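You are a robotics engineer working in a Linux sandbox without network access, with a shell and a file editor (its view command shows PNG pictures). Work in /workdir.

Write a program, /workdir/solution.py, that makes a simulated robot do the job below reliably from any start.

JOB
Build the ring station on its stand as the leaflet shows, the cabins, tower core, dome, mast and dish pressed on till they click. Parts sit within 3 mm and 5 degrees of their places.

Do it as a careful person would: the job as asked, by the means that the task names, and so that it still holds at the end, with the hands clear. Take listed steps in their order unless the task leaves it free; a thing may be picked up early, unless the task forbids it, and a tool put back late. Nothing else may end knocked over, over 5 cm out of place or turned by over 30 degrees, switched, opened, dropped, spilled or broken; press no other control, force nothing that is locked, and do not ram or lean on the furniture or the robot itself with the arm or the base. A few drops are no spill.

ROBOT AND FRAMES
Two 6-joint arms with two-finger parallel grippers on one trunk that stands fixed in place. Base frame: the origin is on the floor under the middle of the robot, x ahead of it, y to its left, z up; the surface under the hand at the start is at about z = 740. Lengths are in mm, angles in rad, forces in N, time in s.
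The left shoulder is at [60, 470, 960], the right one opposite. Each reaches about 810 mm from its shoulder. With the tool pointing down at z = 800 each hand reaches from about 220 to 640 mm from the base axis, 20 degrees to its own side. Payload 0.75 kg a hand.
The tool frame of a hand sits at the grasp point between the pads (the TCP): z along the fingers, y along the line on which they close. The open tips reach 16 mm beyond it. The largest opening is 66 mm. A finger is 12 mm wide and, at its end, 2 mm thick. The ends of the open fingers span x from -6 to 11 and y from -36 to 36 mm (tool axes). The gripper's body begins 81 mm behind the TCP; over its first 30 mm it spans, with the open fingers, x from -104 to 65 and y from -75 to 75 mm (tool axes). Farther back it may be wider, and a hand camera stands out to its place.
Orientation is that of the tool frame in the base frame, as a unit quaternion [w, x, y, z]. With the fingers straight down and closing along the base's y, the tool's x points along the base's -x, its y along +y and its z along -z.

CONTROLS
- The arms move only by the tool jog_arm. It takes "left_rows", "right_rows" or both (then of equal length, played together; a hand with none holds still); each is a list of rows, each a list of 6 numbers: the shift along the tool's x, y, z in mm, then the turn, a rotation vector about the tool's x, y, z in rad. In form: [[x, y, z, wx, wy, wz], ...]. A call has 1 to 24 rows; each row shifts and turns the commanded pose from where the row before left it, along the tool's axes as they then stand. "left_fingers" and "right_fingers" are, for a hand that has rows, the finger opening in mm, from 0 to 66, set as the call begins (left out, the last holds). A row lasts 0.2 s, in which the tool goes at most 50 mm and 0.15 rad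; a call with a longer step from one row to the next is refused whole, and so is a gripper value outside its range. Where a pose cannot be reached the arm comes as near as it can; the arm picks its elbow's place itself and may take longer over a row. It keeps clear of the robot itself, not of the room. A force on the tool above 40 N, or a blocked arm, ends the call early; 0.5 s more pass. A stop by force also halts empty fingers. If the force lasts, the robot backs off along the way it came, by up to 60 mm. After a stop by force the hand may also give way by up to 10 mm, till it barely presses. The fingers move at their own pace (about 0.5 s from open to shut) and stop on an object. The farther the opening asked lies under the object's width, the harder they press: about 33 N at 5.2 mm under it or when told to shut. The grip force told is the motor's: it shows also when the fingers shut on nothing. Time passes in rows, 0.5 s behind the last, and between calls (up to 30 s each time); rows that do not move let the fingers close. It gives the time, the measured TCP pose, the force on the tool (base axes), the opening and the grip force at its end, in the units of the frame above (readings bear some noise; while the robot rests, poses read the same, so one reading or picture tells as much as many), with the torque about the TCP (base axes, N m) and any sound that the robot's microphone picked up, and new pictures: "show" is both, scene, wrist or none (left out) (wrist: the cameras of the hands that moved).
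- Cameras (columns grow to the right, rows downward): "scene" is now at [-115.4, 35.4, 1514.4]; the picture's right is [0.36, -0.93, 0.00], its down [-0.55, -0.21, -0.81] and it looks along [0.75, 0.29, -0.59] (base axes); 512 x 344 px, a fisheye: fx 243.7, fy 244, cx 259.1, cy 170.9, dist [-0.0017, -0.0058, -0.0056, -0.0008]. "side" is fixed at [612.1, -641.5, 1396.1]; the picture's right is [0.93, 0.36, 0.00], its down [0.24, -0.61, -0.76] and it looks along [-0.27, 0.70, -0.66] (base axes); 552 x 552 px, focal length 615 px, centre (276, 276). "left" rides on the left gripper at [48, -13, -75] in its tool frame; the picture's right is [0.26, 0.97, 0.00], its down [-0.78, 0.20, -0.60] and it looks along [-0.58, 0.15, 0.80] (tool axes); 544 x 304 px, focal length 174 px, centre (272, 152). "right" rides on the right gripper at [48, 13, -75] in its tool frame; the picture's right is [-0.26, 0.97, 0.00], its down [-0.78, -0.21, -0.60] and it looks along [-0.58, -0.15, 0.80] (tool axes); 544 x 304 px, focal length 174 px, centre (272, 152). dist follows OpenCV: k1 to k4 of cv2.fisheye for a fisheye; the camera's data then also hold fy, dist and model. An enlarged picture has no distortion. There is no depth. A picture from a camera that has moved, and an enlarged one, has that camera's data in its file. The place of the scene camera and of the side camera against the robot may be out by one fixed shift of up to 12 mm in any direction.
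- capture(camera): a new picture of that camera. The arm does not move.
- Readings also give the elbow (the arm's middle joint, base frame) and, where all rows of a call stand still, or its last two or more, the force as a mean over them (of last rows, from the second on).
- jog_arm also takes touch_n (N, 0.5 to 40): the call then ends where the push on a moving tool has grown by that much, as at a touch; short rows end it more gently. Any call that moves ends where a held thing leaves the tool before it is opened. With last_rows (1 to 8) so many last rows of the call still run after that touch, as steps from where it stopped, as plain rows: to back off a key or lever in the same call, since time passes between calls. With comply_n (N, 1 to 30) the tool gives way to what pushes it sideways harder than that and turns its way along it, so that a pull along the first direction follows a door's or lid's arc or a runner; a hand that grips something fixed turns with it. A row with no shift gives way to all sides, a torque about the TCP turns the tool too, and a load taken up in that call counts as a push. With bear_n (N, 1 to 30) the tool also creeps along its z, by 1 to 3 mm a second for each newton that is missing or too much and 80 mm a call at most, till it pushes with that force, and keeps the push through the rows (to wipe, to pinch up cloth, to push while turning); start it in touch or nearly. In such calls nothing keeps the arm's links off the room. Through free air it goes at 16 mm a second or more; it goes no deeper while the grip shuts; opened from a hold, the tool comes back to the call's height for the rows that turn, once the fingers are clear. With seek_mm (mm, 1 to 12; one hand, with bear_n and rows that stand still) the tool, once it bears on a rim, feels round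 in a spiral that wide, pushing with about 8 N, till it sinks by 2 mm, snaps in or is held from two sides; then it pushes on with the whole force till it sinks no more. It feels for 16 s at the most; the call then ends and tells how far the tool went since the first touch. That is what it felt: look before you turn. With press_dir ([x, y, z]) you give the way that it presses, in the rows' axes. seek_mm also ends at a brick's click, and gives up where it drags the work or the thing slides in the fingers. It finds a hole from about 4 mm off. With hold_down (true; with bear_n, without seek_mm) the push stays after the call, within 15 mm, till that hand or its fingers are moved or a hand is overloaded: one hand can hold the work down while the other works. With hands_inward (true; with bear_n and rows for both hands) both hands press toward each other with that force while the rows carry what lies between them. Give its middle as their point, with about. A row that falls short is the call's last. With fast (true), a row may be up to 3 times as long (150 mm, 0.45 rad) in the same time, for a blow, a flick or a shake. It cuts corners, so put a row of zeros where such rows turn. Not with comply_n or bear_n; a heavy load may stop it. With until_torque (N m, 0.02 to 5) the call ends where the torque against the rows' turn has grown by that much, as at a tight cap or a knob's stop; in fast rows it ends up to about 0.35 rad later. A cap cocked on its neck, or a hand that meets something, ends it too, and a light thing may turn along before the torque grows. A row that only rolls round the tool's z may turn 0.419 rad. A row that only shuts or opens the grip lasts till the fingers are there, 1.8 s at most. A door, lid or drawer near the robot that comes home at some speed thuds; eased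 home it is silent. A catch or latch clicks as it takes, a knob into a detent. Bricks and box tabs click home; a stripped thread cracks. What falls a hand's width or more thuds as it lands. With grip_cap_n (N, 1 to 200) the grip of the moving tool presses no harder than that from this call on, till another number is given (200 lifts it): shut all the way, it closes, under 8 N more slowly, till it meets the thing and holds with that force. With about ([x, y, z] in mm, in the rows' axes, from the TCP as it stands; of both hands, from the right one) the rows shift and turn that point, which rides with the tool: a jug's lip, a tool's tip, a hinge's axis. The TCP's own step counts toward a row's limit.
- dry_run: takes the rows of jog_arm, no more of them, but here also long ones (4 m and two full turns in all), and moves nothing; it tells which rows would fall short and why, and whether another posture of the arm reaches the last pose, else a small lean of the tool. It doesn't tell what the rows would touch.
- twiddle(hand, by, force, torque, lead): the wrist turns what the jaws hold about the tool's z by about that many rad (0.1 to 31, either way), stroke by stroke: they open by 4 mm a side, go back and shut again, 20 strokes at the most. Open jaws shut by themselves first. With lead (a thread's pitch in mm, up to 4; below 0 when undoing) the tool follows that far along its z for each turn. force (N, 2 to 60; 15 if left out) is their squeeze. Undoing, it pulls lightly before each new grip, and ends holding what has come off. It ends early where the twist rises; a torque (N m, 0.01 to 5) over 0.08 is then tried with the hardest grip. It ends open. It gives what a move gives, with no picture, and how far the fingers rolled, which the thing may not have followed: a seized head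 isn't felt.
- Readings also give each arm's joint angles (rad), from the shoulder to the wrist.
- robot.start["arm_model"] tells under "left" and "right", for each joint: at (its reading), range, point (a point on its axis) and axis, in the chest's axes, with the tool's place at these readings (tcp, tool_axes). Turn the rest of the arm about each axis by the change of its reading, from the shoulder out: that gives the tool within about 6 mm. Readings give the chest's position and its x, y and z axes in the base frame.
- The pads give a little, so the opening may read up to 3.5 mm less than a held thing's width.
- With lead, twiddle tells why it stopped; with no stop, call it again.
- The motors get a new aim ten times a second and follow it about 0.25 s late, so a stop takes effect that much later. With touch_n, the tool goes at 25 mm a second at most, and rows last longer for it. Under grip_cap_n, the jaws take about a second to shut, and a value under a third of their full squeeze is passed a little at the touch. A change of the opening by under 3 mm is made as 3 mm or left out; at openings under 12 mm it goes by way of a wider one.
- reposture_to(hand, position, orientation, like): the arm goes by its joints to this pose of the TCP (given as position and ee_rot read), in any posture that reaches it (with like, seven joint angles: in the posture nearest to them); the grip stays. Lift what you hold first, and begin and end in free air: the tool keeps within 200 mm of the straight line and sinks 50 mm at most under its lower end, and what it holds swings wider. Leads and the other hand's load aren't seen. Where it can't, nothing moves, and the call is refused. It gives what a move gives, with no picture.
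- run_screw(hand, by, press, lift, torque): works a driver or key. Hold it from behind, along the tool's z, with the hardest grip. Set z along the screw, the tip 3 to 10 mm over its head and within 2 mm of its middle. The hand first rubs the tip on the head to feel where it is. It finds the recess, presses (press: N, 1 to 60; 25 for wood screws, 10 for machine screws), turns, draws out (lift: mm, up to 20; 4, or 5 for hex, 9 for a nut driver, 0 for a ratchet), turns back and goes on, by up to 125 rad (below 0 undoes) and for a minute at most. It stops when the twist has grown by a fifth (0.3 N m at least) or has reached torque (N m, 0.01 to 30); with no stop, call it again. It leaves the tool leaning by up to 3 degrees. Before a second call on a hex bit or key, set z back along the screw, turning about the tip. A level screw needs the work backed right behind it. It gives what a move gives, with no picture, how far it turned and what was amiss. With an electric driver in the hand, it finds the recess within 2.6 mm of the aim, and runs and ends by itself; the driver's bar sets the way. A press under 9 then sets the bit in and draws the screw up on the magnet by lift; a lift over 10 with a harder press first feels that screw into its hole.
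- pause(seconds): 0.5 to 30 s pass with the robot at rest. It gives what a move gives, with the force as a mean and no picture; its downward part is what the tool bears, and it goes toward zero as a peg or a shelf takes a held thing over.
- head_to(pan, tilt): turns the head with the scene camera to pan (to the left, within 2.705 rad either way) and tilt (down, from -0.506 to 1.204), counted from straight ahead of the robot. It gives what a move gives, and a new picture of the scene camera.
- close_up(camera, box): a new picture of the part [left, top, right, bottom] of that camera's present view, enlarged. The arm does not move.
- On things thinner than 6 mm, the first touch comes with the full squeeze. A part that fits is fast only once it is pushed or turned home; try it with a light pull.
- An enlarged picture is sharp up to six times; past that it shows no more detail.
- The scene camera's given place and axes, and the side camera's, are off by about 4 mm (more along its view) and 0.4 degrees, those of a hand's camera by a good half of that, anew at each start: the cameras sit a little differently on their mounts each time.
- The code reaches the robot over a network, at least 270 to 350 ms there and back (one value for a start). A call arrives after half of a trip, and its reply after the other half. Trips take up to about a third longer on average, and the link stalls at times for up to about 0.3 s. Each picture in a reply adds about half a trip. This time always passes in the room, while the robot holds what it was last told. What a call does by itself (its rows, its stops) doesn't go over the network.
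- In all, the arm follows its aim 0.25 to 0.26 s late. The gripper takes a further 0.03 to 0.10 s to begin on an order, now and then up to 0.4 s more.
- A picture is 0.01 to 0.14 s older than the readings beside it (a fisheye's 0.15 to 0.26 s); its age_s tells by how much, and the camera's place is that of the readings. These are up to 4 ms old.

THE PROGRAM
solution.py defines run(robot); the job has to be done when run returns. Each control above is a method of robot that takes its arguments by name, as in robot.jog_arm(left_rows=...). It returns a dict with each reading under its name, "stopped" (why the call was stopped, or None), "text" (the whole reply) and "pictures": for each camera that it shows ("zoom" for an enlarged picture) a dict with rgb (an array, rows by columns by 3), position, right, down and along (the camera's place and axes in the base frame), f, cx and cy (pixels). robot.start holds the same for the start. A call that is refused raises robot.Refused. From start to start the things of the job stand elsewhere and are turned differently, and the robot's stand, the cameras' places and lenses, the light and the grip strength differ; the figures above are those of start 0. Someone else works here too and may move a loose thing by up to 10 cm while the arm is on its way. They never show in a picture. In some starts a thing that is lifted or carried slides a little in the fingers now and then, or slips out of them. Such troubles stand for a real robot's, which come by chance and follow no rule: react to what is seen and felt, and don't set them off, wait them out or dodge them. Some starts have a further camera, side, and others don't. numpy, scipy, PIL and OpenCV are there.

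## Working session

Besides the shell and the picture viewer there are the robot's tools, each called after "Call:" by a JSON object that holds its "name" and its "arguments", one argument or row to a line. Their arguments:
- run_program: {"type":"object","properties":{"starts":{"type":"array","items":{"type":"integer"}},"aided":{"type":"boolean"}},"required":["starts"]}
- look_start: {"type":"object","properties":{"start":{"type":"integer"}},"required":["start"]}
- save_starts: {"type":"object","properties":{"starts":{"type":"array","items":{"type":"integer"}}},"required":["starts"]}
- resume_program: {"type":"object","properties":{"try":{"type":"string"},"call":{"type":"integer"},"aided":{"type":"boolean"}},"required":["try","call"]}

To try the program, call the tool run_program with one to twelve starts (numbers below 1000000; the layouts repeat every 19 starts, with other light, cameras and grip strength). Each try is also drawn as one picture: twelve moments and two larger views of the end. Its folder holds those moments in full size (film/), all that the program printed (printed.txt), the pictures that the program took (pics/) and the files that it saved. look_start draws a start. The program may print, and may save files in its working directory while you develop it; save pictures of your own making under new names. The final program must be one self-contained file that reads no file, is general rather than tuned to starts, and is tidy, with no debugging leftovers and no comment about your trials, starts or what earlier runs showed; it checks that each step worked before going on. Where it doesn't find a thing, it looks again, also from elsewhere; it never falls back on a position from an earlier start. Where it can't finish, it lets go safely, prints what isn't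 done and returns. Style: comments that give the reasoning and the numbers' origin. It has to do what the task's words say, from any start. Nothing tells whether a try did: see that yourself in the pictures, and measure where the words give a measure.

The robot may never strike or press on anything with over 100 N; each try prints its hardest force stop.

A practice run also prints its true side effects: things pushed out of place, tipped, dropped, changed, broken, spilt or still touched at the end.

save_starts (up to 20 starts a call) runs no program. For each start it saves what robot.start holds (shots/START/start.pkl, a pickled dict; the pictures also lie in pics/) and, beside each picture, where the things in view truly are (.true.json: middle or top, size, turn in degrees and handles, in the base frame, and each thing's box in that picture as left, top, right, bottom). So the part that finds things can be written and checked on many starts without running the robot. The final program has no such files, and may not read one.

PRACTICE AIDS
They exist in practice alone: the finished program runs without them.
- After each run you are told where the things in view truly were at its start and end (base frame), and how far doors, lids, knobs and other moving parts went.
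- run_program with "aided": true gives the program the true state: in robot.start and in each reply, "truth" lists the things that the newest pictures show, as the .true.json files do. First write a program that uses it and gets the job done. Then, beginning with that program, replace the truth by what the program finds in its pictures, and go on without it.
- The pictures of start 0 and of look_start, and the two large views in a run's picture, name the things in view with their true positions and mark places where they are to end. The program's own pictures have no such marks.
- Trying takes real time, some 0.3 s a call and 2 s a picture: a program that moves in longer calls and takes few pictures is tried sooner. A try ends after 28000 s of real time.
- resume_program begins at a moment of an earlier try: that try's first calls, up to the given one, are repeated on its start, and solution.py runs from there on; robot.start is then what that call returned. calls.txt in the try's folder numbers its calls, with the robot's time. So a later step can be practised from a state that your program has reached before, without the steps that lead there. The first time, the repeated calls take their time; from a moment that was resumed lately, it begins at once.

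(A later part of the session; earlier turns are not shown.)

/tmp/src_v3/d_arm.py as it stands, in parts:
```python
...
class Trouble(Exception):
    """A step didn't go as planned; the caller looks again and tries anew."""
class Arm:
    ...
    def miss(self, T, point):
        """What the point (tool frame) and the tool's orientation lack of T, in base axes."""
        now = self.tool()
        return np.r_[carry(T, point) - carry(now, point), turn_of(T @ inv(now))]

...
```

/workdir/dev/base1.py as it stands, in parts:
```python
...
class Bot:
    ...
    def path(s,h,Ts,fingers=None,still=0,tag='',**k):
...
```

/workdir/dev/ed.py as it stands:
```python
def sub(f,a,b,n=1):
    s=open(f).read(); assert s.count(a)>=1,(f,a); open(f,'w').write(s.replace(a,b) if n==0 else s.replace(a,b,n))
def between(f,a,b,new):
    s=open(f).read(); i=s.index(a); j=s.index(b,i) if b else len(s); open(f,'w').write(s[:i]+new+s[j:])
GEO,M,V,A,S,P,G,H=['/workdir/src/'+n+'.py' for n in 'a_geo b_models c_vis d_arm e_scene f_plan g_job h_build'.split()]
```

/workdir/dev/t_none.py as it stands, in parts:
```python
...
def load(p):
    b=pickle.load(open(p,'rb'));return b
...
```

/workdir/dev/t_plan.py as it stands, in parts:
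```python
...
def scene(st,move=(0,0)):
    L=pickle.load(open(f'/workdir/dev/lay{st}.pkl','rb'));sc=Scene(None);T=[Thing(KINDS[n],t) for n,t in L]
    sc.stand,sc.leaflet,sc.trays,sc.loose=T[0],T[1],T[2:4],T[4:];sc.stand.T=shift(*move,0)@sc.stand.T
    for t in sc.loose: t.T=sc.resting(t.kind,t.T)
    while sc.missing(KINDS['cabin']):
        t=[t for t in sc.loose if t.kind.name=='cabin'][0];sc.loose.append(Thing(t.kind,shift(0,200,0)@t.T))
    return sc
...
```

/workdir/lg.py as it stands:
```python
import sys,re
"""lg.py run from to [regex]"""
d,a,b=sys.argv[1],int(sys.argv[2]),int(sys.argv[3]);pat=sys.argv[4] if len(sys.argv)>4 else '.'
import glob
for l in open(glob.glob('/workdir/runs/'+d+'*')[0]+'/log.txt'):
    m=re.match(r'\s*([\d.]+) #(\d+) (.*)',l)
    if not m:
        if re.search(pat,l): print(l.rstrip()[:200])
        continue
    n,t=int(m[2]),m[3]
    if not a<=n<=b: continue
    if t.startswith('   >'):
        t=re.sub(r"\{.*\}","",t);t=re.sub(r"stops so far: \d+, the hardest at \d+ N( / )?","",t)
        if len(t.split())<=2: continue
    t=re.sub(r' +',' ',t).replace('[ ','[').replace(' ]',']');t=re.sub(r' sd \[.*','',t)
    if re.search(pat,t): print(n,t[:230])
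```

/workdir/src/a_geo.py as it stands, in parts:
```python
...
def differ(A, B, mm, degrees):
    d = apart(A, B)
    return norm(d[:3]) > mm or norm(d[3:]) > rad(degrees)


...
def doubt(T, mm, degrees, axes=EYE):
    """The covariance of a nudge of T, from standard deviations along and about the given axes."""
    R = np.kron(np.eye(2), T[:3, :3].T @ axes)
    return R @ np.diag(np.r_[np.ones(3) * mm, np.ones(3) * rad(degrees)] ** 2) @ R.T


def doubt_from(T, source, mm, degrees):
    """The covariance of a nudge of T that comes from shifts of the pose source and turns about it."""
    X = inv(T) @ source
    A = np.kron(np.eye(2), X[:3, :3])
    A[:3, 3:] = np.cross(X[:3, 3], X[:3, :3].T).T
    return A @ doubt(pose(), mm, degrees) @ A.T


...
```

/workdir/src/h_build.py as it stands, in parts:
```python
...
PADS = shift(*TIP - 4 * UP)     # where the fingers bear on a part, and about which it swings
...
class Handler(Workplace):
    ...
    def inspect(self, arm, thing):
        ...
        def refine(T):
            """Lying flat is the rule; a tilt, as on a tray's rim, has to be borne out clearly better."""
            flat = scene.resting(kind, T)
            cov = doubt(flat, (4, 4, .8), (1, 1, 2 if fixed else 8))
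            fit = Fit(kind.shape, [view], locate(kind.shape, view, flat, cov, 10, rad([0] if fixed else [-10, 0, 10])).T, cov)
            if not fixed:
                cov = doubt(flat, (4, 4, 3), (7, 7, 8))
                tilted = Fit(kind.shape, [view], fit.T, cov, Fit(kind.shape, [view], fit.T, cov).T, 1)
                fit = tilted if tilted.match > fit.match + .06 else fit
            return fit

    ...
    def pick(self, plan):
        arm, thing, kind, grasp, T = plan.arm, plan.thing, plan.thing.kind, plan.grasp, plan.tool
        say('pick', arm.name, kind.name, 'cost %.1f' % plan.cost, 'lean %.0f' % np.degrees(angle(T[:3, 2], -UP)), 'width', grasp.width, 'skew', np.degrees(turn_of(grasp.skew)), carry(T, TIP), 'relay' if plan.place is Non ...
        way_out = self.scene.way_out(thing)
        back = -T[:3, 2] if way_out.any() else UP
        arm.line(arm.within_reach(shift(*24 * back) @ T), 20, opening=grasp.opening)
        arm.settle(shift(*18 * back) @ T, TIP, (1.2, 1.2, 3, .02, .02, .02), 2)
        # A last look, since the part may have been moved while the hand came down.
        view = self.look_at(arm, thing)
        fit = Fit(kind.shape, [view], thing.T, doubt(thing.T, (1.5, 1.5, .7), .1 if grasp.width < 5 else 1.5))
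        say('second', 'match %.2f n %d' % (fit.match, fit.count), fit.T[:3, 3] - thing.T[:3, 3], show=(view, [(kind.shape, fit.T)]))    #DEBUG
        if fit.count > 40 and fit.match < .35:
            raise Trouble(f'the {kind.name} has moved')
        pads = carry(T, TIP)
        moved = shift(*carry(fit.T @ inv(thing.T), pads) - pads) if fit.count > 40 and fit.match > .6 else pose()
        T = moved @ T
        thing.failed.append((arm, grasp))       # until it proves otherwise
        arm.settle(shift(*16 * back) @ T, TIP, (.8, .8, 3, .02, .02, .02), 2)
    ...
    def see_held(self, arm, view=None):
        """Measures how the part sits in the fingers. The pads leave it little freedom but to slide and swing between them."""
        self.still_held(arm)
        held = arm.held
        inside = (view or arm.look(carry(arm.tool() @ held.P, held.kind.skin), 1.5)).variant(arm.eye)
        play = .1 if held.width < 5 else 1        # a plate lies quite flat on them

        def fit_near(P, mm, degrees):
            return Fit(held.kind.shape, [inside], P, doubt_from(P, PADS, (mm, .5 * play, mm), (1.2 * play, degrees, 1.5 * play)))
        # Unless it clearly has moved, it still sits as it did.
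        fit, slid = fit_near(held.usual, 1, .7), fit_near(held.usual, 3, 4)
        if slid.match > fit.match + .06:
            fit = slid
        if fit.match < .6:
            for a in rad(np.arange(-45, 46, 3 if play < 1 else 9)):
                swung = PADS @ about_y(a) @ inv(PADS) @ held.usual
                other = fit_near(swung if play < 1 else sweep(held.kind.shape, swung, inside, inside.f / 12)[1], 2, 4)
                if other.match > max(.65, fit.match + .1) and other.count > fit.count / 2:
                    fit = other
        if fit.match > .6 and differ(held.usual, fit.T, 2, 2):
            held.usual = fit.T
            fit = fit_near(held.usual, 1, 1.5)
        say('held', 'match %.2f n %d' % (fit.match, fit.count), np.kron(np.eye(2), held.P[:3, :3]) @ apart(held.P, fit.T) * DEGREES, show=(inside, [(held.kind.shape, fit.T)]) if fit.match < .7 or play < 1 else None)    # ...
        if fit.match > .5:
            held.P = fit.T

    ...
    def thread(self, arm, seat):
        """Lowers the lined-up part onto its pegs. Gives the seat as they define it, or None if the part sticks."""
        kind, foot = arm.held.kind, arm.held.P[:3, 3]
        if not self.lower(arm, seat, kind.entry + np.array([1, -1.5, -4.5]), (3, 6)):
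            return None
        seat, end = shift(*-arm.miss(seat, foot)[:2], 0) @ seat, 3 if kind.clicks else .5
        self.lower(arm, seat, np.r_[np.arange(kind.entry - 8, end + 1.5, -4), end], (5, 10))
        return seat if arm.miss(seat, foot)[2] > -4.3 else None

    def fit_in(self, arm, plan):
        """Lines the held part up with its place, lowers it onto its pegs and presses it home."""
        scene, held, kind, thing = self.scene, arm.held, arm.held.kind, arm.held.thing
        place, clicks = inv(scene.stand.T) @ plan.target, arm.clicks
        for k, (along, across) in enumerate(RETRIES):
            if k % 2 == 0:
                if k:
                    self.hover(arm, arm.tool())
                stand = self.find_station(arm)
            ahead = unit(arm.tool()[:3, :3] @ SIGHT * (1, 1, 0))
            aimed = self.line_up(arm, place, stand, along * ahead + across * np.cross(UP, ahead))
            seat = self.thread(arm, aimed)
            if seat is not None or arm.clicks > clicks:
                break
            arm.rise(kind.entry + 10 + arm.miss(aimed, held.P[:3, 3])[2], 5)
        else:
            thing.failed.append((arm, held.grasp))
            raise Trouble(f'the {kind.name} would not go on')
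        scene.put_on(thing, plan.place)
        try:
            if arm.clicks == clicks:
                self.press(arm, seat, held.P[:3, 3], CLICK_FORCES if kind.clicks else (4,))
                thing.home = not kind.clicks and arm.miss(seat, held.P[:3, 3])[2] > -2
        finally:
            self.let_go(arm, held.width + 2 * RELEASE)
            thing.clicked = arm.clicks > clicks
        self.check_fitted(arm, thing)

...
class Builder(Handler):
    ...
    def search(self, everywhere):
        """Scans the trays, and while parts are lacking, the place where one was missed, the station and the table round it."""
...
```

View /tmp/m.png

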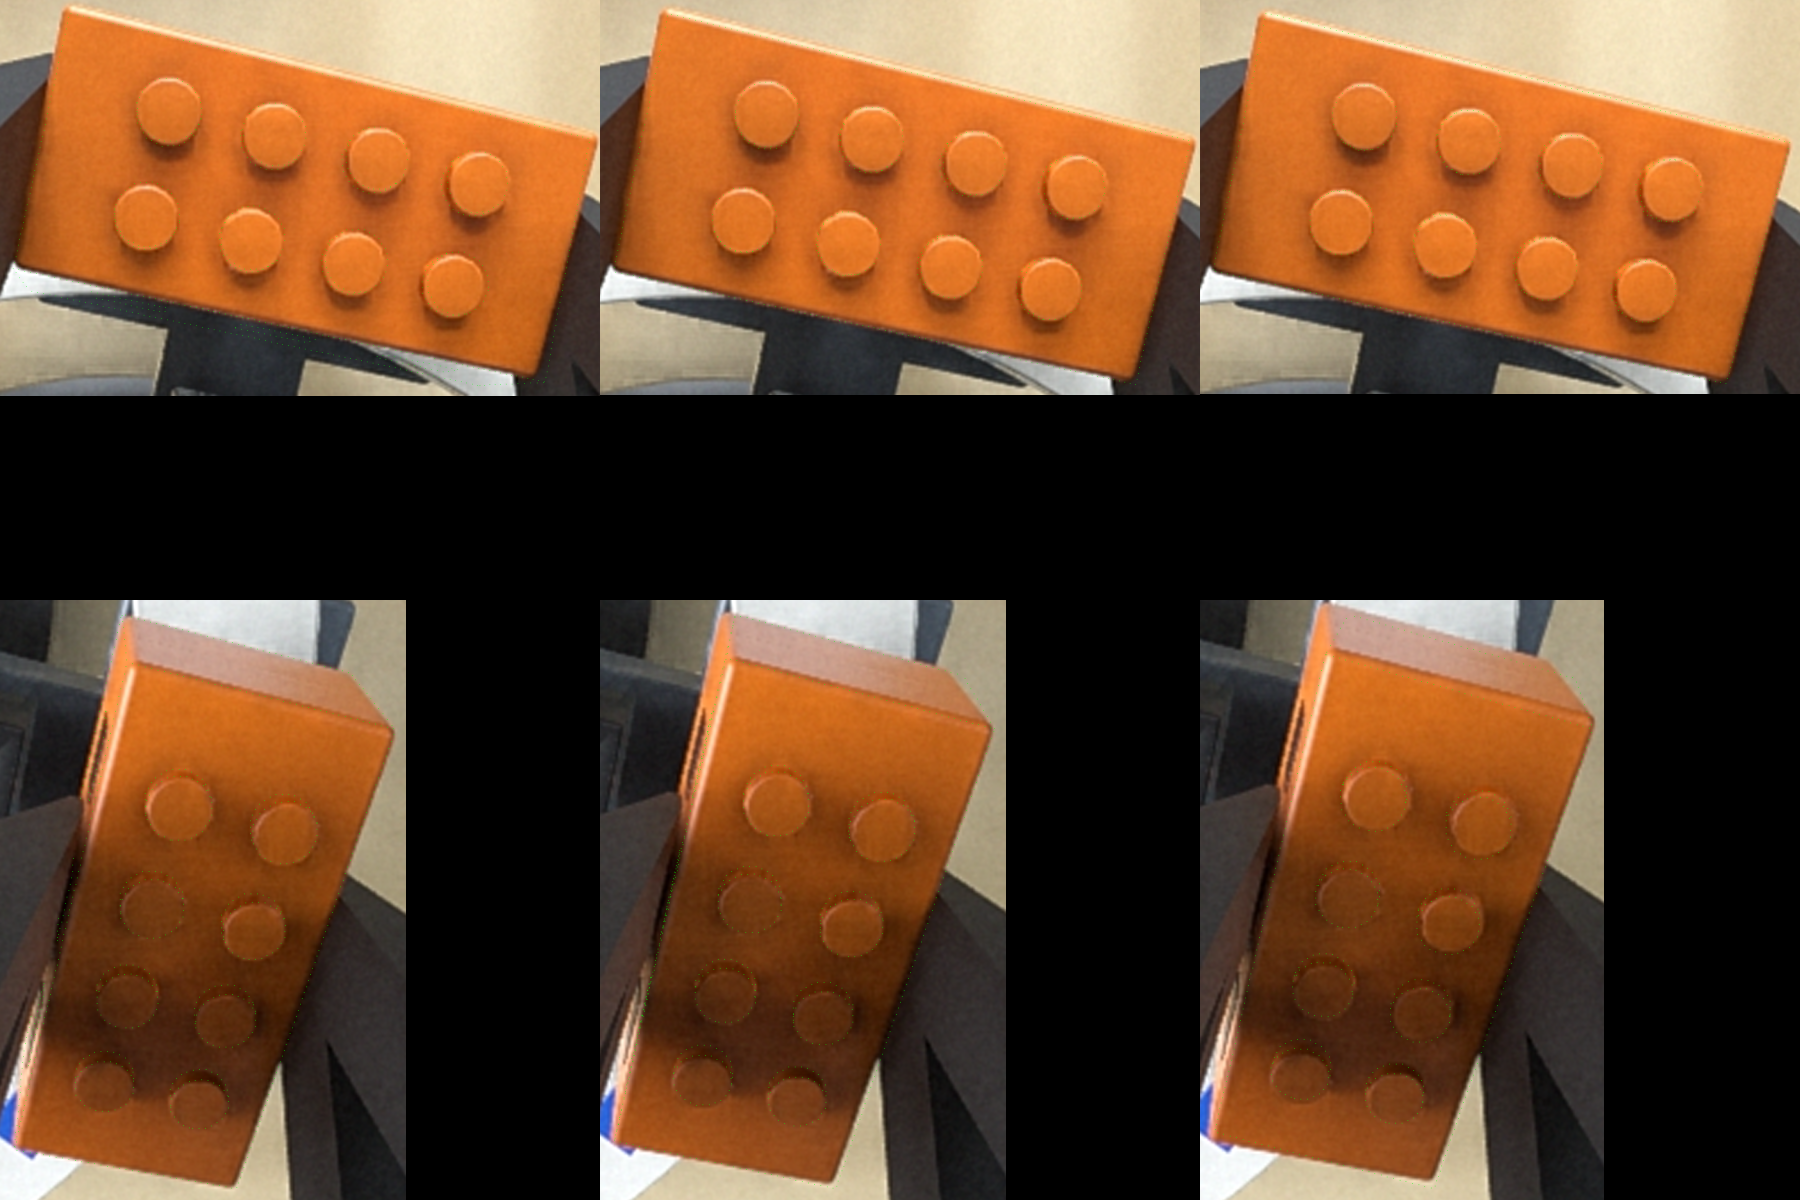

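```bash
cd /workdir; python3 - <<'EOF'
import glob,re,collections
import numpy as np
out=collections.defaultdict(list)
for f in sorted(glob.glob('runs/03[79]*/log.txt')):
    for l in open(f):
        m=re.search(r'inspect (\w+) match (\S+) n .* tilt (\S+)',l)
        if m: out[m[1]].append((float(m[3]),float(m[2])))
for k,v in out.items(): print(k,sorted(v))
EOF
sed -n 110,436p src/e_scene.py
```

```text
segment [(0.1, 0.97), (0.2, 0.88), (0.3, 0.95), (0.3, 0.96), (0.4, 0.97), (0.6, 0.92), (0.7, 0.93), (0.7, 0.97), (0.7, 0.97), (0.8, 0.97), (0.8, 0.97), (0.9, 0.95), (0.9, 0.96), (1.1, 0.91), (1.1, 0.94), (1.2, 0.9), (1.3, 0.88), (1.3, 0.94), (1.7, 0.93), (1.9, 0.93), (1.9, 0.94), (1.9, 0.96), (2.0, 0.94), (2.1, 0.94), (2.9, 0.92), (3.1, 0.88)]
cabin [(0.2, 0.88), (0.2, 0.93), (0.2, 0.93), (0.2, 0.94), (0.2, 0.95), (0.3, 0.85), (0.3, 0.88), (0.3, 0.9), (0.3, 0.92), (0.4, 0.92), (0.4, 0.96), (0.5, 0.85), (0.5, 0.89), (0.6, 0.87), (0.7, 0.9), (0.7, 0.91), (0.8, 0.88), (0.8, 0.88), (0.8, 0.91), (1.0, 0.85), (1.1, 0.93), (1.2, 0.9), (1.3, 0.91), (1.4, 0.87), (1.5, 0.91), (1.8, 0.96)]
core [(88.8, 0.78), (89.7, 0.85), (89.8, 0.81), (89.9, 0.57), (90.2, 0.73)]
deck [(0.2, 0.99), (0.3, 0.96), (0.5, 1.0), (0.7, 1.0), (0.9, 0.92)]
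dome [(0.1, 1.0), (0.1, 1.0), (0.3, 1.0), (0.4, 1.0), (47.3, 0.5), (179.6, 0.1)]
mast [(68.1, 0.79), (95.4, 0.79), (95.6, 0.88), (95.7, 0.81), (95.7, 0.83), (95.7, 0.9), (95.7, 0.92), (95.9, 0.82), (96.5, 0.82)]
dish [(0.1, 0.98), (0.3, 0.96), (0.3, 0.97), (0.4, 0.96), (0.7, 0.91), (0.7, 0.99)]
panel [(0.1, 0.93), (0.4, 0.85), (0.7, 0.92), (1.3, 0.92), (2.1, 0.92), (2.6, 0.77), (2.7, 0.92), (2.8, 0.8), (3.9, 0.96), (4.1, 0.9)]
        if norm(self.centre - other.centre) > self.kind.radius + other.kind.radius:
            return False
        return (other.kind.tree.query(carry(inv(other.T), self.points()))[0] < 3).mean() > .12


class Scene:
    """The stand, the trays, the leaflet, the loose parts and the parts built so far."""

    def __init__(self, robot):
        self.robot = robot
        self.stand, self.trays, self.leaflet = None, [], None
        self.loose, self.built = [], []
        self.phantoms = []                     # parts that a closer look didn't bear out
        self.station = SHAPES['stand']
        self.head = None
        self.slip = np.zeros(3)                # the head camera's true place less its stated one

    def station_without(self, thing):
        return SHAPES['stand'] + join(t.kind.shape.at(t.place) for t in self.built if t is not thing)

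    def put_on(self, thing, place):
        thing.place, thing.T = place, self.stand.T @ place
        thing.fallen, thing.clicked, thing.home, thing.pushes = False, False, False, 0
        self.built.append(thing)
        self.station = self.station_without(None)

    def forget(self, thing):
        """The thing is no longer where it was, on the table or on the stand."""
        (self.loose if thing.place is None else self.built).remove(thing)
        thing.place, self.station = None, self.station_without(None)

    def open_places(self, kind):
        return [p for p in dict(STEPS)[kind.name] if not any(t.kind is kind and np.array_equal(t.place, p) for t in self.built)]

    def due(self):
        """The kind of part that the leaflet wants next, or None."""
        return next((KINDS[name] for name, _ in STEPS if self.open_places(KINDS[name])), None)

    def floor(self, P):
        """The height of the table or tray under these points."""
        P = np.asarray(P)
        z = np.full(P.shape[:-1], TABLE)
        for tray in self.trays:
            inside = (np.abs(carry(inv(tray.T), P)[..., :2]) < tray.kind.half[:2]).all(-1)
            z = np.where(inside, TABLE + TRAY_FLOOR, z)
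        return z

    def inland(self, point):
        """How far a point lies inside the area that trays and stand span. That is surely table; its edges aren't known."""
        corners = [carry(t.T, np.array(rectangle(-1, 1, -1, 1, 0)) * t.kind.half) for t in self.trays]
        hull = cv2.convexHull(np.concatenate(corners + [carry(self.stand.T, circle(90, 0))])[:, :2].astype(np.float32))
        return cv2.pointPolygonTest(hull, (float(point[0]), float(point[1])), True)

    def holders(self):
        """The poses of panels that stand in the tower tray's two holders."""
        return [t.T @ shift(97, y, TRAY_FLOOR + 1) @ about_z(PI / 2) for t in self.trays if t.kind.name == 'tower_tray' for y in (-45, 45)]

    def holder_of(self, kind, T):
        near = [H for H in self.holders() if kind.name == 'panel' and norm(carry(H, kind.middle) - carry(T, kind.middle)) < 20]
        return near[0] if near else None

    def resting(self, kind, T):
        """T set flat on the table or tray, in the way of lying that it is nearest to."""
        holder = self.holder_of(kind, T)
        if holder is not None:
            return holder
        rest, (T, *_) = kind.lying(T)
        up, middle = T[:3, :3] @ kind.rests[rest][2, :3], carry(T, kind.middle)
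        R = turn(unit(np.cross(up, UP)) * angle(up, UP)) @ T[:3, :3]
        return pose(R, (*middle[:2], self.floor(middle) + carry(kind.rests[rest], kind.middle)[2])) @ shift(*-kind.middle)

    def photograph(self, spots):
        """A sharp view from the head, pieced together from enlargements round these spots on the table."""
        if self.head is None:
            self.head = View(self.robot.head_to(pan=-.05, tilt=.9)['pictures']['scene'])
        tiles = []
        for x, y in spots:
            C = carry(inv(self.head.camera), (x, y, TABLE))
            off = np.hypot(*C[:2])
            u, v = self.head.c + self.head.f * np.arctan2(off, C[2]) * C[:2] / off      # the fisheye's projection
            tiles.append(View(self.robot.close_up(camera='scene', box=[u - 52, v - 52, u + 52, v + 52])['pictures']['zoom']))
        view = mosaic(tiles, 1000.)      # about a pixel to the millimetre, which the search is made for
        return view.variant(shift(*self.slip) @ view.camera)

    def correct_slip(self, d):
        """The head camera has turned out to stand d from where it was taken to, and so has all that it saw."""
        self.slip = self.slip + d
        for thing in [self.stand, self.leaflet] + self.trays + self.loose:
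            if thing:
                thing.T = shift(*d) @ thing.T

    def drop_on_floor(self, view, T, kind, height):
        """T slid along the line of sight until the part's middle is at that height."""
        centre = carry(T, kind.middle)
        return shift(*view.on_level(view.project(centre), height) - centre) @ T

    def find_large(self, view, kind, shape, spots, headings, reach):
        """The stand, a tray or the leaflet: the best match near any of the spots."""
        tries = []
        for spot in spots:
            piece = view.around(carry(shift(*spot), kind.middle), kind.radius + reach)
            tries += [(*sweep(shape, shift(*spot) @ about_z(a), piece, reach), piece) for a in headings]
        fits = []
        for _, T, piece in sorted(tries, key=lambda t: -t[0])[:4]:
            T = self.drop_on_floor(view, T, kind, TABLE + kind.middle[2])
            fits.append(Fit(shape, [piece], T, doubt(T, (15, 15, 6 if self.stand is None else 1), (.3, .3, 4))))
        return max(fits, key=lambda f: f.score)

    def find_stand(self, view):
        """Its black foot is the darkest large patch on the table."""
        dark = -cv2.blur(np.log(view.rgb[::4, ::4].max(2).astype(np.float32) + 10), (22, 18))
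        P = view.on_level(np.stack(np.meshgrid(np.arange(dark.shape[1]), np.arange(dark.shape[0])), -1) * 4, TABLE)
        dark -= cv2.blur(dark, (50, 50)) + 9 * ((P[..., 0] < 300) | (P[..., 0] > 720) | (np.abs(P[..., 1] + 60) > 400))
        spots = []
        for _ in range(3):
            spots.append(P.reshape(-1, 3)[dark.argmax()])
            dark[norm(P - spots[-1], axis=-1) < 80] = -99
        fit = self.find_large(view, KINDS['stand'], self.station, spots, np.arange(0, 2 * PI if self.built else PI, rad(6)), 45)
        if fit.match < .5:
            raise Trouble('the stand is not to be seen')
        return fit.T

    def first_survey(self):
        view = self.photograph(NEAR_TILES)
        T = self.find_stand(view)
        # The stand's size in the picture tells how far the camera is off along its line of sight.
        along = unit(T[:3, 3] - view.camera[:3, 3])
        self.slip = along * (TABLE - T[2, 3]) / along[2]
        view = view.variant(shift(*self.slip) @ view.camera)
        self.stand = Thing(KINDS['stand'], level(shift(*self.slip) @ T))
        y = T[1, 3]
        for name, spots in (('ring_tray', [(450, y + 250)]), ('tower_tray', [(450, y - 240)]), ('leaflet', [(660, y - 120), (660, y + 30)])):
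            fit = self.find_large(view, KINDS[name], SKETCHES[name], [(*s, TABLE) for s in spots], rad(np.arange(-16, 17, 2.5)), 140)
            if fit.match > .4:
                thing = Thing(KINDS[name], level(fit.T))
                if name == 'leaflet':
                    self.leaflet = thing
                else:
                    self.trays.append(thing)
        self.find_parts(view)

    def judge(self, view, kind, T, cov):
        """Fits a part near T. Its merit, up to 1, tells how well its edges and its colour are borne out."""
        piece = view.around(carry(T, kind.middle), kind.radius + 15)
        fit = Fit(kind.sketch, [piece], T, cov, first=1)
        mask = cv2.erode(piece.silhouette(kind.sketch, fit.T), np.ones((2, 2))) > 0
        filled = piece.likeness(kind.paint)[mask].mean() if mask.any() else 0
        return Thing(kind, fit.T, (fit.match + fit.rim) / 2 * min(1, .25 + 1.5 * filled) * fit.count / (fit.count + 3))

    def heat(self, view, kind, solids, outlines):
        """How many edges of the kind's colour lie round each pixel, outside the solids and the leaflet and off the known outlines."""
        free = view.rgb.any(2) * (1 - view.mask(view.cover[view.cover[:, :, 2].max(1) < 150]))       # less the hand's own fingers
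        for shape, T in solids + ([(SHAPES['leaflet'], self.leaflet.T @ shift(0, 0, 6))] if self.leaflet else []):
            free[view.silhouette(shape, T) > 0] = 0
        for shape, T in outlines:
            for u in Contour(shape, T, view, 5000).u:
                cv2.circle(free, (round(u[0]), round(u[1])), 3, 0, -1)
        edges = view.once('edges', lambda: norm(np.dstack(view.slopes(1.)), axis=2))
        heat = edges ** 2 / (edges ** 2 + .04 ** 2) * view.likeness(kind.paint) * cv2.erode(free, np.ones((7, 7)))
        return cv2.GaussianBlur(heat.astype(np.float32), (0, 0), 8)

    def seeds(self, view, kind, count, within):
        """The pixels most likely to show a part of that kind on the table."""
        heat = self.heat(view, kind, self.solids(), [(t.kind.shape, t.T) for t in self.trays])[::4, ::4].copy()
        P = view.on_level(np.stack(np.meshgrid(np.arange(heat.shape[1]), np.arange(heat.shape[0])), -1) * 4, TABLE)
        heat[(P[..., 0] < 240) | (np.hypot(P[..., 0] - 60, np.abs(P[..., 1]) - 470) > 780) | (np.abs(P[..., 1]) > 750)] = 0
        out = []
        while len(out) < count and heat.max() > .015:
            v, u = np.unravel_index(heat.argmax(), heat.shape)
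            out += [(4 * u, 4 * v)] * (self.inland(P[v, u]) > -within)
            cv2.circle(heat, (int(u), int(v)), int(3 + kind.radius / 7), 0, -1)
        return out

    def candidates(self, view, kind, seed, rests):
        """The best fits of a part that lies, in one of these ways, at about that pixel."""
        tries, reach = [], 12 + kind.radius * .6
        for rest in rests:
            height = carry(rest, kind.middle)[2]
            spot = view.on_level(seed, TABLE + TRAY_FLOOR + height) - height * UP
            piece = view.around(spot + height * UP, kind.radius + reach)
            same = kind.symmetry if abs(rest[2, 2]) > .99 else 1
            for a in np.arange(0, 2 * PI / same - .01, rad(10 if kind.radius > 40 else 15)):
                tries.append((*sweep(kind.sketch, shift(*spot) @ about_z(a) @ rest, piece, reach), height))
        out = []
        for score, T, height in sorted(tries, key=lambda t: -t[0])[:4 * len(rests) + 8 * (kind.count == 1)]:
            T = self.drop_on_floor(view, T, kind, self.floor(carry(T, kind.middle)) + height)
            out.append(self.judge(view, kind, T, doubt(T, (8, 8, 2), (5, 5, 12))))
        return out

    def find_parts(self, view, within=170):
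        """Confirms the trays and the loose parts in a view, then searches up to within mm outside them for the other parts."""
        for tray in self.trays:
            if view.shows(tray.points()[::50] + 12 * UP) > .7:
                self.refit_tray(view, tray)
        view = view.variant(cover=self.furniture())
        for thing in self.loose[:]:
            if not thing.fallen and view.shows(thing.points()[::10] + 3 * UP) > .7:
                new = self.judge(view, thing.kind, thing.T, doubt(thing.T, (5, 5, 1), (2, 2, 5)))
                if new.merit < .3 or norm(new.centre - thing.centre) > 14:
                    self.forget(thing)
                elif new.merit > .45:
                    thing.T, thing.merit = self.resting(thing.kind, new.T), max(thing.merit, new.merit)
        # Clear matches in the usual way of lying are taken first, so that they can't be mistaken for others.
        for most_rests, least_merit in ((1, .5), (4, .4)):
            for kind in (k for k in KINDS.values() if self.wanted(k)):
                if kind.name == 'panel' and most_rests == 1:
                    found, least = [self.judge(view, kind, H, doubt(H, (3, 3, .5), 1)) for H in self.holders()], .35
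                else:
                    seeds, least = self.seeds(view, kind, 2 + 3 * self.wanted(kind), within), least_merit
                    found = [t for seed in seeds for t in self.candidates(view, kind, seed, kind.free_rests[:most_rests])]
                for thing in sorted(found, key=lambda t: -t.merit):
                    if thing.merit > least and self.wanted(kind) and self.credible(thing):
                        thing.T = self.resting(kind, thing.T)
                        self.loose.append(thing)
                        if self.missing(kind) < 0:      # one too many: the least likely was a mistake
                            self.forget(min(self.doubtful(kind) + [thing], key=lambda t: t.merit))

    def find_fallen(self, views, kind, point):
        """Searches round a point, which the views show from several sides, for a part that lies there in any way."""
        known = self.solids() + [(t.kind.shape, t.T) for t in self.trays]
        views = [v.variant(cover=known) for v in views]
        grid = np.mgrid[-112:113:4, -112:113:4, 4:120:4].reshape(3, 57, -1).transpose(1, 2, 0) + (*point[:2], TABLE)
        heats = [sample(self.heat(v, kind, [], known), v.project(grid)) for v in views]
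        heat, found = np.mean(np.sqrt(heats), 0), []
        for _ in range(3):
            k = np.unravel_index(heat.argmax(), heat.shape)
            pieces = [views[n].around(grid[k], 2 * kind.radius + 15) for n in np.argsort([-h[k] for h in heats])]
            heat[norm(grid - grid[k], axis=2) < 12 + kind.radius / 2] = 0
            # Sliding the part's picture in one view after another settles its place; the worse turns drop out on the way.
            tries = [(0, shift(*grid[k]) @ R) for R in kind.tumbles()]
            for piece, keep in zip(pieces[:3] + pieces[:1], (150, 60, 30, 10)):
                swept = [(score, *sweep(kind.sketch, T, piece, 12 + kind.radius * .7)) for score, T in tries]
                tries = sorted([(a + b, T) for a, b, T in swept], key=lambda t: -t[0])[:keep]
            for _, T in tries:
                for _ in range(2):
                    T = Fit(kind.sketch, pieces, T, doubt_from(T, T @ shift(*kind.middle), 5, 10)).T
                # The views disagree by a millimetre or two, so each judges for itself.
                merits = sorted(self.judge(v, kind, T, doubt(T, 1, .5)).merit for v in views)
                found.append(Thing(kind, T, np.mean(merits[-3:])))
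                found[-1].fallen = differ(T, self.resting(kind, T), 5, 7) or self.at_ring(found[-1])
            best = max((t for t in found if t.points()[:, 2].min() > TABLE - 5 and self.credible(t)), key=lambda t: t.merit, default=None)
            if best and best.merit > .6:
                break
        if best and best.merit > .45:
            self.loose.append(best)

    def credible(self, thing):
        mistaken = any(t.kind is thing.kind and t.fallen == thing.fallen and norm(t.centre - thing.centre) < 12 for t in self.phantoms)
        printed = self.leaflet and self.leaflet.kind.tree.query(carry(inv(self.leaflet.T), thing.centre))[0] < 12
        return not mistaken and not printed and not any(map(thing.overlaps, self.loose + self.built))

    def refit_tray(self, view, tray):
        fit = Fit(tray.kind.shape, [view], tray.T, doubt(tray.T, (4, 4, .7), (.2, .2, 1.5)))
        if fit.match > .5 and fit.count > 150:
            tray.T = level(fit.T)
        return fit

    def refresh(self, view):
        """Brings the trays and the parts that a close view shows into line with it, so that the gaps between them are right."""
        for tray in self.trays:
            self.refit_tray(view.variant(cover=self.solids()), tray)
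        for thing in self.loose:
            if not thing.fallen and view.shows(thing.points()[::10]) > .5:
                T = self.resting(thing.kind, thing.T)
                fit = Fit(thing.kind.shape, [view.variant(cover=self.beside(thing))], T, doubt(T, (4, 4, 1), (1, 1, 6)))
                if fit.match > .6 and fit.count > 30:
                    thing.T = self.resting(thing.kind, fit.T)

    def beside(self, thing):
        """All that may hide some of the thing."""
        near = [t for t in self.loose + self.trays if t is not thing and norm(t.centre - thing.centre) < t.kind.radius + 110]
        return [(self.station_without(thing) if thing.place is not None else self.station, self.stand.T)] + [(t.kind.shape, t.T) for t in near]

    def at_ring(self, thing):
        return norm((thing.centre - self.stand.centre)[:2]) < 100

    def way_out(self, thing):
        """The level shift that draws a part out from under the ring, so that it can be lifted without catching on it."""
        points, out = thing.points()[::5], (thing.centre - self.stand.centre) * (1, 1, 0)
        roof = np.concatenate([t.points() for t in [self.stand] + self.built])
        roof = roof[roof[:, 2] > points[:, 2].max()]
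        if thing.place is not None or not len(roof) or norm(out) > 170:
            return np.zeros(3)
        roof, out = cKDTree(roof[:, :2]), unit(out)
        return out * next((mm for mm in range(0, 120, 4) if roof.query((points + mm * out)[:, :2])[0].min() > 4), 0)

    def stand_seen(self):
        """The stand's pose as the head camera has it now."""
        view = self.photograph([self.stand.T[:2, 3] + (25, 0)])
        fit = Fit(self.station, [view], self.stand.T, doubt(self.stand.T, (4, 4, .5), (.2, .2, 2)))
        return level(fit.T if fit.match > .55 else self.find_stand(self.photograph(NEAR_TILES)))

    def survey(self, tiles=NEAR_TILES, within=170):
        view = self.photograph(tiles)
        fit = Fit(self.station, [view.around(self.stand.centre, 170)], self.stand.T, doubt(self.stand.T, (4, 4, .5), (.2, .2, 2)))
        if fit.match < .55 or norm(fit.T[:2, 3] - self.stand.T[:2, 3]) > 5:
            self.move_stand(self.find_stand(view))
        self.find_parts(view, within)

    def move_stand(self, T):
        """The stand looks the same after half a turn; of the two, the pose nearer the last one is kept."""
        self.stand.T = level(T @ about_z(PI * (T[:3, 0] @ self.stand.T[:3, 0] < 0)))
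        for thing in self.built:
            thing.T = self.stand.T @ thing.place

    def missing(self, kind):
        return kind.count - sum(t.kind is kind for t in self.loose + self.built)

    def doubtful(self, kind):
        return [t for t in self.loose if t.kind is kind and t.merit < .6 and self.holder_of(kind, t.T) is None]

    def wanted(self, kind):
        return self.missing(kind) + len(self.doubtful(kind))

    def lacks(self):
        return any(self.missing(kind) for kind in KINDS.values())

    def furniture(self):
        return [(self.station, self.stand.T)] + [(t.kind.shape, t.T) for t in self.trays]

    def solids(self):
        return [(self.station, self.stand.T)] + [(t.kind.shape, t.T) for t in self.loose]


def level(T):
    """T set flat on the table."""
    return shift(T[0, 3], T[1, 3], TABLE) @ about_z(np.arctan2(T[1, 0], T[0, 0]))
```

```bash
cd /workdir; python3 - <<'EOF'
import glob,json,collections
c=collections.Counter()
for f in glob.glob('shots/*/pics/*side*.true.json')+glob.glob('shots/*/pics/*scene*.true.json'):
    d=json.load(open(f));d=d if isinstance(d,list) else d.get('things',d)
    for t in d: c[t['name'],t.get('tilt')]+=1
print(sorted(c.items(),key=str))
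EOF
python3 - <<'EOF'
import sys;sys.path.insert(0,'/workdir/dev')
from ed import *
sub(H,"cov = doubt(flat, (4, 4, .8), (1, 1, 2 if fixed else 8))","cov = doubt(flat, (4, 4, .8), (.2, .2, 2 if fixed else 8))")
sub(H,"doubt(thing.T, (1.5, 1.5, .7), .1 if grasp.width < 5 else 1.5))","doubt(thing.T, (1.5, 1.5, .7), (.2, .2, .1 if grasp.width < 5 else 1.5)))")
between(H,"        play = .1 if held.width < 5 else 1","        if fit.match < .6:\n            for a in",'''        play = .1 if held.width < 5 else 1        # a plate lies quite flat on them

        def fit_near(P, mm, swing):
            cov = doubt_from(P, PADS, (mm, .5 * play, mm), (.12, swing, .12)) + doubt(P, 0, (0, 0, 1.5 * play), P[:3, :3])
            return Fit(held.kind.shape, [inside], P, cov)
        # Unless it clearly has moved, it still sits as it did. That goes above all for its tilt: seen from above,
        # several degrees of it change the picture no more than a shadow does. Only the long panel shows it well.
        least = .7 if held.kind.name == 'panel' else .12
        fit = fit_near(held.usual, 1, least)
        for other, margin in ((fit_near(held.usual, 3, least), .05), (fit_near(held.usual, 3, 4), .1)):
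            if other.match > fit.match + margin:
                fit = other
''')
sub(H,"            fit = fit_near(held.usual, 1, 1.5)\n","            fit = fit_near(held.usual, 1, least)\n")
sub(H,'''        return seat if arm.miss(seat, foot)[2] > -4.3 else None
''','''        height, before = -arm.miss(seat, foot)[2], arm.held.P
        if height < 4.3:
            return seat
        # A part that has gone well down without giving in the fingers is on its pegs and merely binds there.
        self.see_held(arm)
        return seat if height < kind.entry - 7 and not differ(before, arm.held.P, 2.5, 3) else None
''')
sub(H,'''            thing.failed.append((arm, held.grasp))
            raise Trouble(f'the {kind.name} would not go on')''','''            thing.failed.append((arm, held.grasp))
            held.balked = True
            raise Trouble(f'the {kind.name} would not go on')''')
EOF
cat dev/ed.py; sed -n 186,215p src/h_build.py
```

```text
[(('cabin', 0), 80), (('deck ring', 0), 20), (('dome', 0), 20), (('mast', 69), 2), (('mast', 96), 18), (('radar dish', 0), 20), (('ring segment', 0), 80), (('solar panel', 2), 40), (('station stand', 0), 20), (('tower core', 89), 2), (('tower core', 90), 18)]
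def sub(f,a,b,n=1):
    s=open(f).read(); assert s.count(a)>=1,(f,a); open(f,'w').write(s.replace(a,b) if n==0 else s.replace(a,b,n))
def between(f,a,b,new):
    s=open(f).read(); i=s.index(a); j=s.index(b,i) if b else len(s); open(f,'w').write(s[:i]+new+s[j:])
GEO,M,V,A,S,P,G,H=['/workdir/src/'+n+'.py' for n in 'a_geo b_models c_vis d_arm e_scene f_plan g_job h_build'.split()]
        """Measures how the part sits in the fingers. The pads leave it little freedom but to slide and swing between them."""
        self.still_held(arm)
        held = arm.held
        inside = (view or arm.look(carry(arm.tool() @ held.P, held.kind.skin), 1.5)).variant(arm.eye)
        play = .1 if held.width < 5 else 1        # a plate lies quite flat on them

        def fit_near(P, mm, swing):
            cov = doubt_from(P, PADS, (mm, .5 * play, mm), (.12, swing, .12)) + doubt(P, 0, (0, 0, 1.5 * play), P[:3, :3])
            return Fit(held.kind.shape, [inside], P, cov)
        # Unless it clearly has moved, it still sits as it did. That goes above all for its tilt: seen from above,
        # several degrees of it change the picture no more than a shadow does. Only the long panel shows it well.
        least = .7 if held.kind.name == 'panel' else .12
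        fit = fit_near(held.usual, 1, least)
        for other, margin in ((fit_near(held.usual, 3, least), .05), (fit_near(held.usual, 3, 4), .1)):
            if other.match > fit.match + margin:
                fit = other
        if fit.match < .6:
            for a in rad(np.arange(-45, 46, 3 if play < 1 else 9)):
                swung = PADS @ about_y(a) @ inv(PADS) @ held.usual
                other = fit_near(swung if play < 1 else sweep(held.kind.shape, swung, inside, inside.f / 12)[1], 2, 4)
                if other.match > max(.65, fit.match + .1) and other.count > fit.count / 2:
                    fit = other
        if fit.match > .6 and differ(held.usual, fit.T, 2, 2):
            held.usual = fit.T
            fit = fit_near(held.usual, 1, least)
        say('held', 'match %.2f n %d' % (fit.match, fit.count), np.kron(np.eye(2), held.P[:3, :3]) @ apart(held.P, fit.T) * DEGREES, show=(inside, [(held.kind.shape, fit.T)]) if fit.match < .7 or play < 1 else None)    #DEBUG
        if fit.match > .5:
            held.P = fit.T

    def see_station(self, view, T, mm, degrees, without=None, insist=False):
```

```bash
cd /workdir; python3 - <<'EOF'
import sys;sys.path.insert(0,'/workdir/dev')
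from ed import *
sub(H,"cov = doubt(flat, (4, 4, .8), (.2, .2, 2 if fixed else 8))","cov = doubt(flat, (4, 4, .8), (1, 1, 2) if fixed else (.2, .2, 8))      # a panel leans a little in its holder")
EOF
cat > solution.py <<'EOF'
import sys; sys.path[:0]=['/workdir/src','/workdir/dev']
import devrun
def run(robot): devrun.run(robot,most=8,resume='/workdir/runs/039_start29/ck123.pkl',stop=lambda b,n:len(b.scene.built)>=8)
EOF
```

```text
(no output)
```

Call:
{"name": "resume_program", "arguments": {
  "try": "039_start29",
  "call": 123,
  "aided": true
}}

```text
start 29: the program ran to its end; ended at 928 s after 467 calls; force stops 0; side effects: none; picture: runs/041_start29/film.png
truly, at the start (base frame, mm): station stand middle [517.0, -56.0, 773.0], turned -168.0 degrees; ring segment middle [550.0, 226.0, 750.0], turned -90.0 degrees; cabin middle [546.0, 112.0, 754.0], turned -90.0 degrees; ring segment middle [492.0, 226.0, 750.0], turned -90.0 degrees; cabin middle [482.0, 112.0, 754.0], turned -90.0 degrees; ring segment middle [434.0, 226.0, 750.0], turned -90.0 degrees; cabin middle [418.0, 112.0, 754.0], turned -90.0 degrees; ring segment middle [376.0, 226.0, 750.0], turned -90.0 degrees; cabin middle [357.0, 134.0, 754.0], turned 33.0 degrees; deck ring middle [420.0, -327.0, 750.0], turned -10.0 degrees; solar panel middle [538.0, -262.0, 785.0], turned -92.0 degrees; solar panel middle [535.0, -352.0, 785.0], turned -92.0 degrees; tower core middle [355.0, -273.0, 759.0], turned 91.0 degrees; dome middle [343.0, -222.0, 756.0], turned 95.0 degrees; mast middle [422.0, -228.0, 751.0], turned -3.0 degrees; radar dish middle [341.0, -375.0, 754.0], turned 156.0 degrees
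truly, at the end (base frame, mm): station stand middle [517.0, -56.0, 773.0], turned -168.0 degrees; ring segment middle [556.0, 5.0, 793.0], turned -33.0 degrees; cabin middle [534.0, -134.0, 807.0], turned 102.0 degrees; ring segment middle [578.0, -95.0, 793.0], turned -123.0 degrees; cabin middle [500.0, 22.0, 807.0], turned -78.0 degrees; ring segment middle [456.0, -17.0, 793.0], turned 57.0 degrees; cabin middle [595.0, -39.0, 807.0], turned -168.0 degrees; ring segment middle [478.0, -117.0, 793.0], turned 147.0 degrees; cabin middle [439.0, -73.0, 807.0], turned -168.0 degrees; deck ring middle [420.0, -327.0, 750.0], turned -10.0 degrees; solar panel middle [538.0, -262.0, 785.0], turned -92.0 degrees; solar panel middle [535.0, -352.0, 785.0], turned -92.0 degrees; tower core middle [355.0, -273.0, 759.0], turned 91.0 degrees; dome middle [343.0, -222.0, 756.0], turned 95.0 degrees; mast middle [422.0, -228.0, 751.0], turned -3.0 degrees; radar dish middle [341.0, -375.0, 754.0], turned 156.0 degrees
```

```bash
cd /workdir; python3 lg.py 041_start29 0 2000 'pick|held|lined up|TROUBLE|placed|pushed' | cut -c1-125
```

```text
127 pick left segment cost 2.8 lean 28 width 17 skew [0. 0. 0.] [438.57 256.07 749.04] 
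140 held match 0.84 n 248 [-0.81 0.22 -0.23 -0.21 0.02 0.33] true [1.7 0.2 0.1] t 0
144 held match 0.90 n 253 [0.18 0.05 -0.15 -0.12 -0.01 0.15] true [-1.5 0.9 0.1] t 1
151 held match 0.88 n 285 [-0.02 -0.03 -0.05 0.08 0. -0.13] true [-1.4 1.8 -0.2] t 1
155 lined up [0.06 -0.26 0.56 -0.3 -0.07 0.12] true [-1.4 1.2 -0.] t 2
167 placed segment match 0.96 n 313 [-0.18 0.05 1.55 0.3 -2.22 -0.05] true [-1.8 1.3 0.2] t 0
172 pick left segment cost 3.7 lean 42 width 17 skew [0. 0. 0.] [385.13 214.95 750.42] 
182 held match 0.85 n 338 [-0.71 0.01 0.7 1.47 0.03 -1.69] true [1.8 0. -0.5] t 0
185 held match 0.89 n 339 [-0.03 0.05 -0.26 -0.11 -0.01 0.14] true [-0.3 -0.8 -0.1] t 0
192 held match 0.92 n 416 [0. 0.03 0.06 0.05 0.01 -0.05] true [-0.5 -0.7 0.4] t 1
196 lined up [0.46 0.54 -0.06 0.23 -0.18 0.03] true [-0.1 -0.5 -0.1] t 1
200 pushed 3 [0.78 0.15 -14.02 -0.14 -0.03 0.1] [2. -4. 2.]
209 placed segment match 0.93 n 417 [-0.27 -0.25 1.37 -0.65 -1.35 -0.18] true [-1.4 -1.7 0.2] t 0
213 pick left segment cost 7.0 lean 0 width 17 skew [0. 0. 0.] [501.65 227.19 746.62] relay
224 held match 0.95 n 280 [-1.24 0.48 -1.3 0. -0.02 0.04] true [2.6 0.2 1.7] t 0
227 held match 0.90 n 272 [-0.07 -0.01 0.16 -0.01 -0.02 -0.05] true [1.7 2.3 -0.5] t 0
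242 pick right segment cost 1.9 lean 21 width 17 skew [0. 0. 0.] [358.49 4.8 742.23] 
252 held match 0.90 n 332 [0.04 0.4 -0.12 -0.09 -0.05 0.18] true [3.5 1.5 1.6] t 0
255 held match 0.92 n 336 [0.07 -0.02 -0.12 0.05 0.02 -0.07] true [2.7 -0.9 0.1] t 0
261 held match 0.91 n 400 [-0.05 -0.03 0.11 -0.01 -0.01 -0.01] true [2. -0.4 0.7] t 0
265 lined up [0.57 0.62 1.16 0.12 -0.19 0.06] true [1.2 -0.1 -0.1] t 0
268 pushed 3 [0.4 0.94 -14.82 0.05 -0.01 0.17] [3.7 2.9 4.8]
277 placed segment match 0.98 n 430 [-0.12 -0.27 1.14 -0.32 -0.84 0.05] true [0.7 -0.3 0.2] t 0
287 placed segment match 0.89 n 595 [-0.26 -0.24 0.36 0.16 -0.67 0.28] true [0.7 -0.3 0.2] t 0
287 placed segment match 0.92 n 765 [-0.03 0.08 0.22 0.17 -0.32 0.06] true [0.7 -0.3 0.2] t 0
287 placed segment match 0.92 n 612 [-0.11 0.08 0.17 -0.05 -0.43 0.01] true [0.7 -0.3 0.2] t 0
287 placed segment match 0.92 n 659 [0.05 -0.26 0.34 -0.14 -1.23 -0.29] true [0.7 -0.3 0.2] t 0
293 pick left cabin cost 1.7 lean 28 width 19.7 skew [0. 0. 0.] [357.33 137.38 750.53] 
304 held match 0.80 n 487 [0.17 -0. -0.31 -0.02 0.01 -0.1] true [-2.4 1.6 -0.3] t 1
308 held match 0.72 n 487 [0.16 0.06 -0.12 0.09 -0.02 -0.07] true [-0.9 1.1 -1.4] t 0
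315 held match 0.80 n 488 [-0.05 -0. -0.01 0.06 0.01 -0.09] true [0.9 0.5 -1.6] t 0
317 lined up [-0. -0.14 0.32 -0.18 0.02 0.13] true [0.3 0.3 -1.5] t 0
321 pushed 3 [0.84 0.32 -4.99 -0.17 -0.09 0.01] [3.5 -4.1 3.4]
329 placed cabin clicked match 0.77 n 497 [-0.82 -0.19 0.96 -0.53 3.63 -0.31] true [-0.7 -0.8 -0.6] t 0
333 pick left cabin cost 1.6 lean 22 width 41.5 skew [0. 0. 0.] [482.74 110.73 749.49] 
345 held match 0.91 n 500 [0.36 0.03 -0.39 0.09 -0.04 -0.27] true [0.9 0.1 -0.6] t 0
348 held match 0.86 n 500 [-0.11 0.06 0.13 -0.02 0.01 0.05] true [0.8 0.8 -1.7] t 1
355 held match 0.86 n 500 [-0. 0.02 -0.02 0. -0.03 -0.] true [-0.2 0.5 -0.5] t 1
359 lined up [0.02 -0.41 1.12 -0.22 0.24 -0.57] true [-0.2 0.8 -1.4] t 1
362 pushed 3 [1.66 -0.25 -3.66 -0.14 -0.13 -0.17] [-8.6 6.7 2.6]
369 placed cabin clicked match 0.87 n 394 [-0.4 -0.13 1.15 -0.01 2.05 -0.49] true [-0.7 0.7 -0.6] t 0
376 pick right cabin cost 8.0 lean 35 width 41.5 skew [0. 0. -17.19] [419.04 116.16 749.43] 
389 TROUBLE the cabin was not caught
408 placed cabin clicked match 0.73 n 662 [0.32 -0.25 0.35 -0.34 -0.32 -0.48] true [-0.7 0.7 -0.6] t 0
408 placed cabin clicked match 0.72 n 779 [-0.04 0.09 0.09 0.51 0.23 0.21] true [-0.7 0.7 -0.6] t 0
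408 placed segment match 0.89 n 581 [-0.23 -0.21 0.46 0.21 -0.82 0.34] true [-0.7 0.7 -0.6] t 0
408 placed segment match 0.86 n 555 [-0.1 0.21 0.21 0.24 -0.96 -0.01] true [-0.7 0.7 -0.6] t 0
408 placed segment match 0.88 n 367 [-0.22 -0.05 -0.02 -0.37 -0.55 0.04] true [-0.7 0.7 -0.6] t 0
408 placed segment match 0.87 n 466 [-0.07 -0.19 0.39 -0.33 -1.25 -0.33] true [-0.7 0.7 -0.6] t 0
413 pick right cabin cost 8.5 lean 35 width 41.5 skew [0. 0. -17.19] [419.84 118.18 749.27] 
426 TROUBLE the cabin was not caught
445 placed cabin clicked match 0.75 n 668 [0.29 -0.26 0.46 -0.11 0.11 -0.27] true [-0.7 0.7 -0.6] t 0
445 placed cabin clicked match 0.72 n 775 [0.04 -0.1 0.2 0.05 0.01 -0.26] true [-0.7 0.7 -0.6] t 0
445 placed segment match 0.89 n 583 [-0.23 -0.25 0.43 0.13 -0.8 0.23] true [-0.7 0.7 -0.6] t 0
445 placed segment match 0.89 n 563 [-0.13 0.15 0.2 0.18 -0.48 0.05] true [-0.7 0.7 -0.6] t 0
445 placed segment match 0.88 n 370 [-0.19 -0.04 -0. -0.35 -0.52 0.03] true [-0.7 0.7 -0.6] t 0
445 placed segment match 0.88 n 462 [-0.02 -0.27 0.37 -0.33 -1.3 -0.39] true [-0.7 0.7 -0.6] t 0
452 pick left cabin cost 5.8 lean 14 width 19.7 skew [0. 0. 0.] [548.54 112.63 750.04] relay
463 held match 0.62 n 489 [-1.1 0.12 0.06 0.01 -0.07 0.04] true [-1. 1.3 -1.3] t 0
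467 held match 0.75 n 490 [-0.01 0.03 0.14 0.02 0.03 -0.07] true [-0.4 0.4 -0.7] t 1
482 pick right cabin cost 0.5 lean 14 width 19.7 skew [0. 0. 0.] [370.77 20.49 743.92] 
492 held match 0.82 n 487 [0.37 0.2 -1.21 -0.17 0.02 0.53] true [0.9 0.2 1.4] t 0
496 held match 0.76 n 487 [-0.12 -0.05 0.2 0.06 -0.02 -0.13] true [1.1 0.9 -0.9] t 1
503 held match 0.80 n 487 [0.07 -0. -0.11 -0.01 0. -0.01] true [-0.2 1.2 -1.4] t 1
507 lined up [0.28 -0.01 0.02 -0.05 -0.18 -0.42] true [0. 1. -1.5] t 1
511 pushed 3 [-0.34 0.75 -3.01 -0.22 -0.33 -0.09] [3.1 3.1 3.5]
517 placed cabin clicked match 0.67 n 354 [-0.09 0.78 0.41 2.68 0.26 -0.02] true [0.3 0.2 -0.6] t 0
524 pick left cabin cost 10.6 lean 14 width 19.7 skew [0. 0. 0.] [417.2 114.23 750.02] relay
535 held match 0.79 n 487 [0.99 0. -0.34 0.05 0.02 -0.21] true [-2.8 0.8 -0.1] t 0
538 held match 0.75 n 487 [0.06 -0.03 -0.11 -0.01 -0. 0.05] true [-1.7 0.9 -1.1] t 0
554 pick right cabin cost 8.3 lean 35 width 41.5 skew [0. 0. 0.] [368.81 124.9 749.01] 
563 held match 0.91 n 500 [-0.51 0.02 -0.43 -0.13 0. 0.14] true [-0.8 0.2 0.8] t 0
567 held match 0.88 n 500 [-1.35 0.06 2.25 0.06 0.04 -0.07] true [0.5 0.9 -3.4] t 1
574 held match 0.84 n 500 [-0.01 -0.01 0.06 0.01 -0. -0.01] true [-0.4 0.5 0.2] t 0
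578 lined up [0.56 -0.96 -0.03 -0.25 -0.09 0.11] true [-0.5 0.9 -0.9] t 1
582 pushed 3 [-0.16 0.73 -4.13 -0.13 -0.15 0.07] [1.1 0.8 4.5]
590 placed cabin clicked match 0.86 n 458 [0.2 -0.38 1.66 -1.08 -1.06 0.06] true [-0.3 0.5 -0.6] t 0
```

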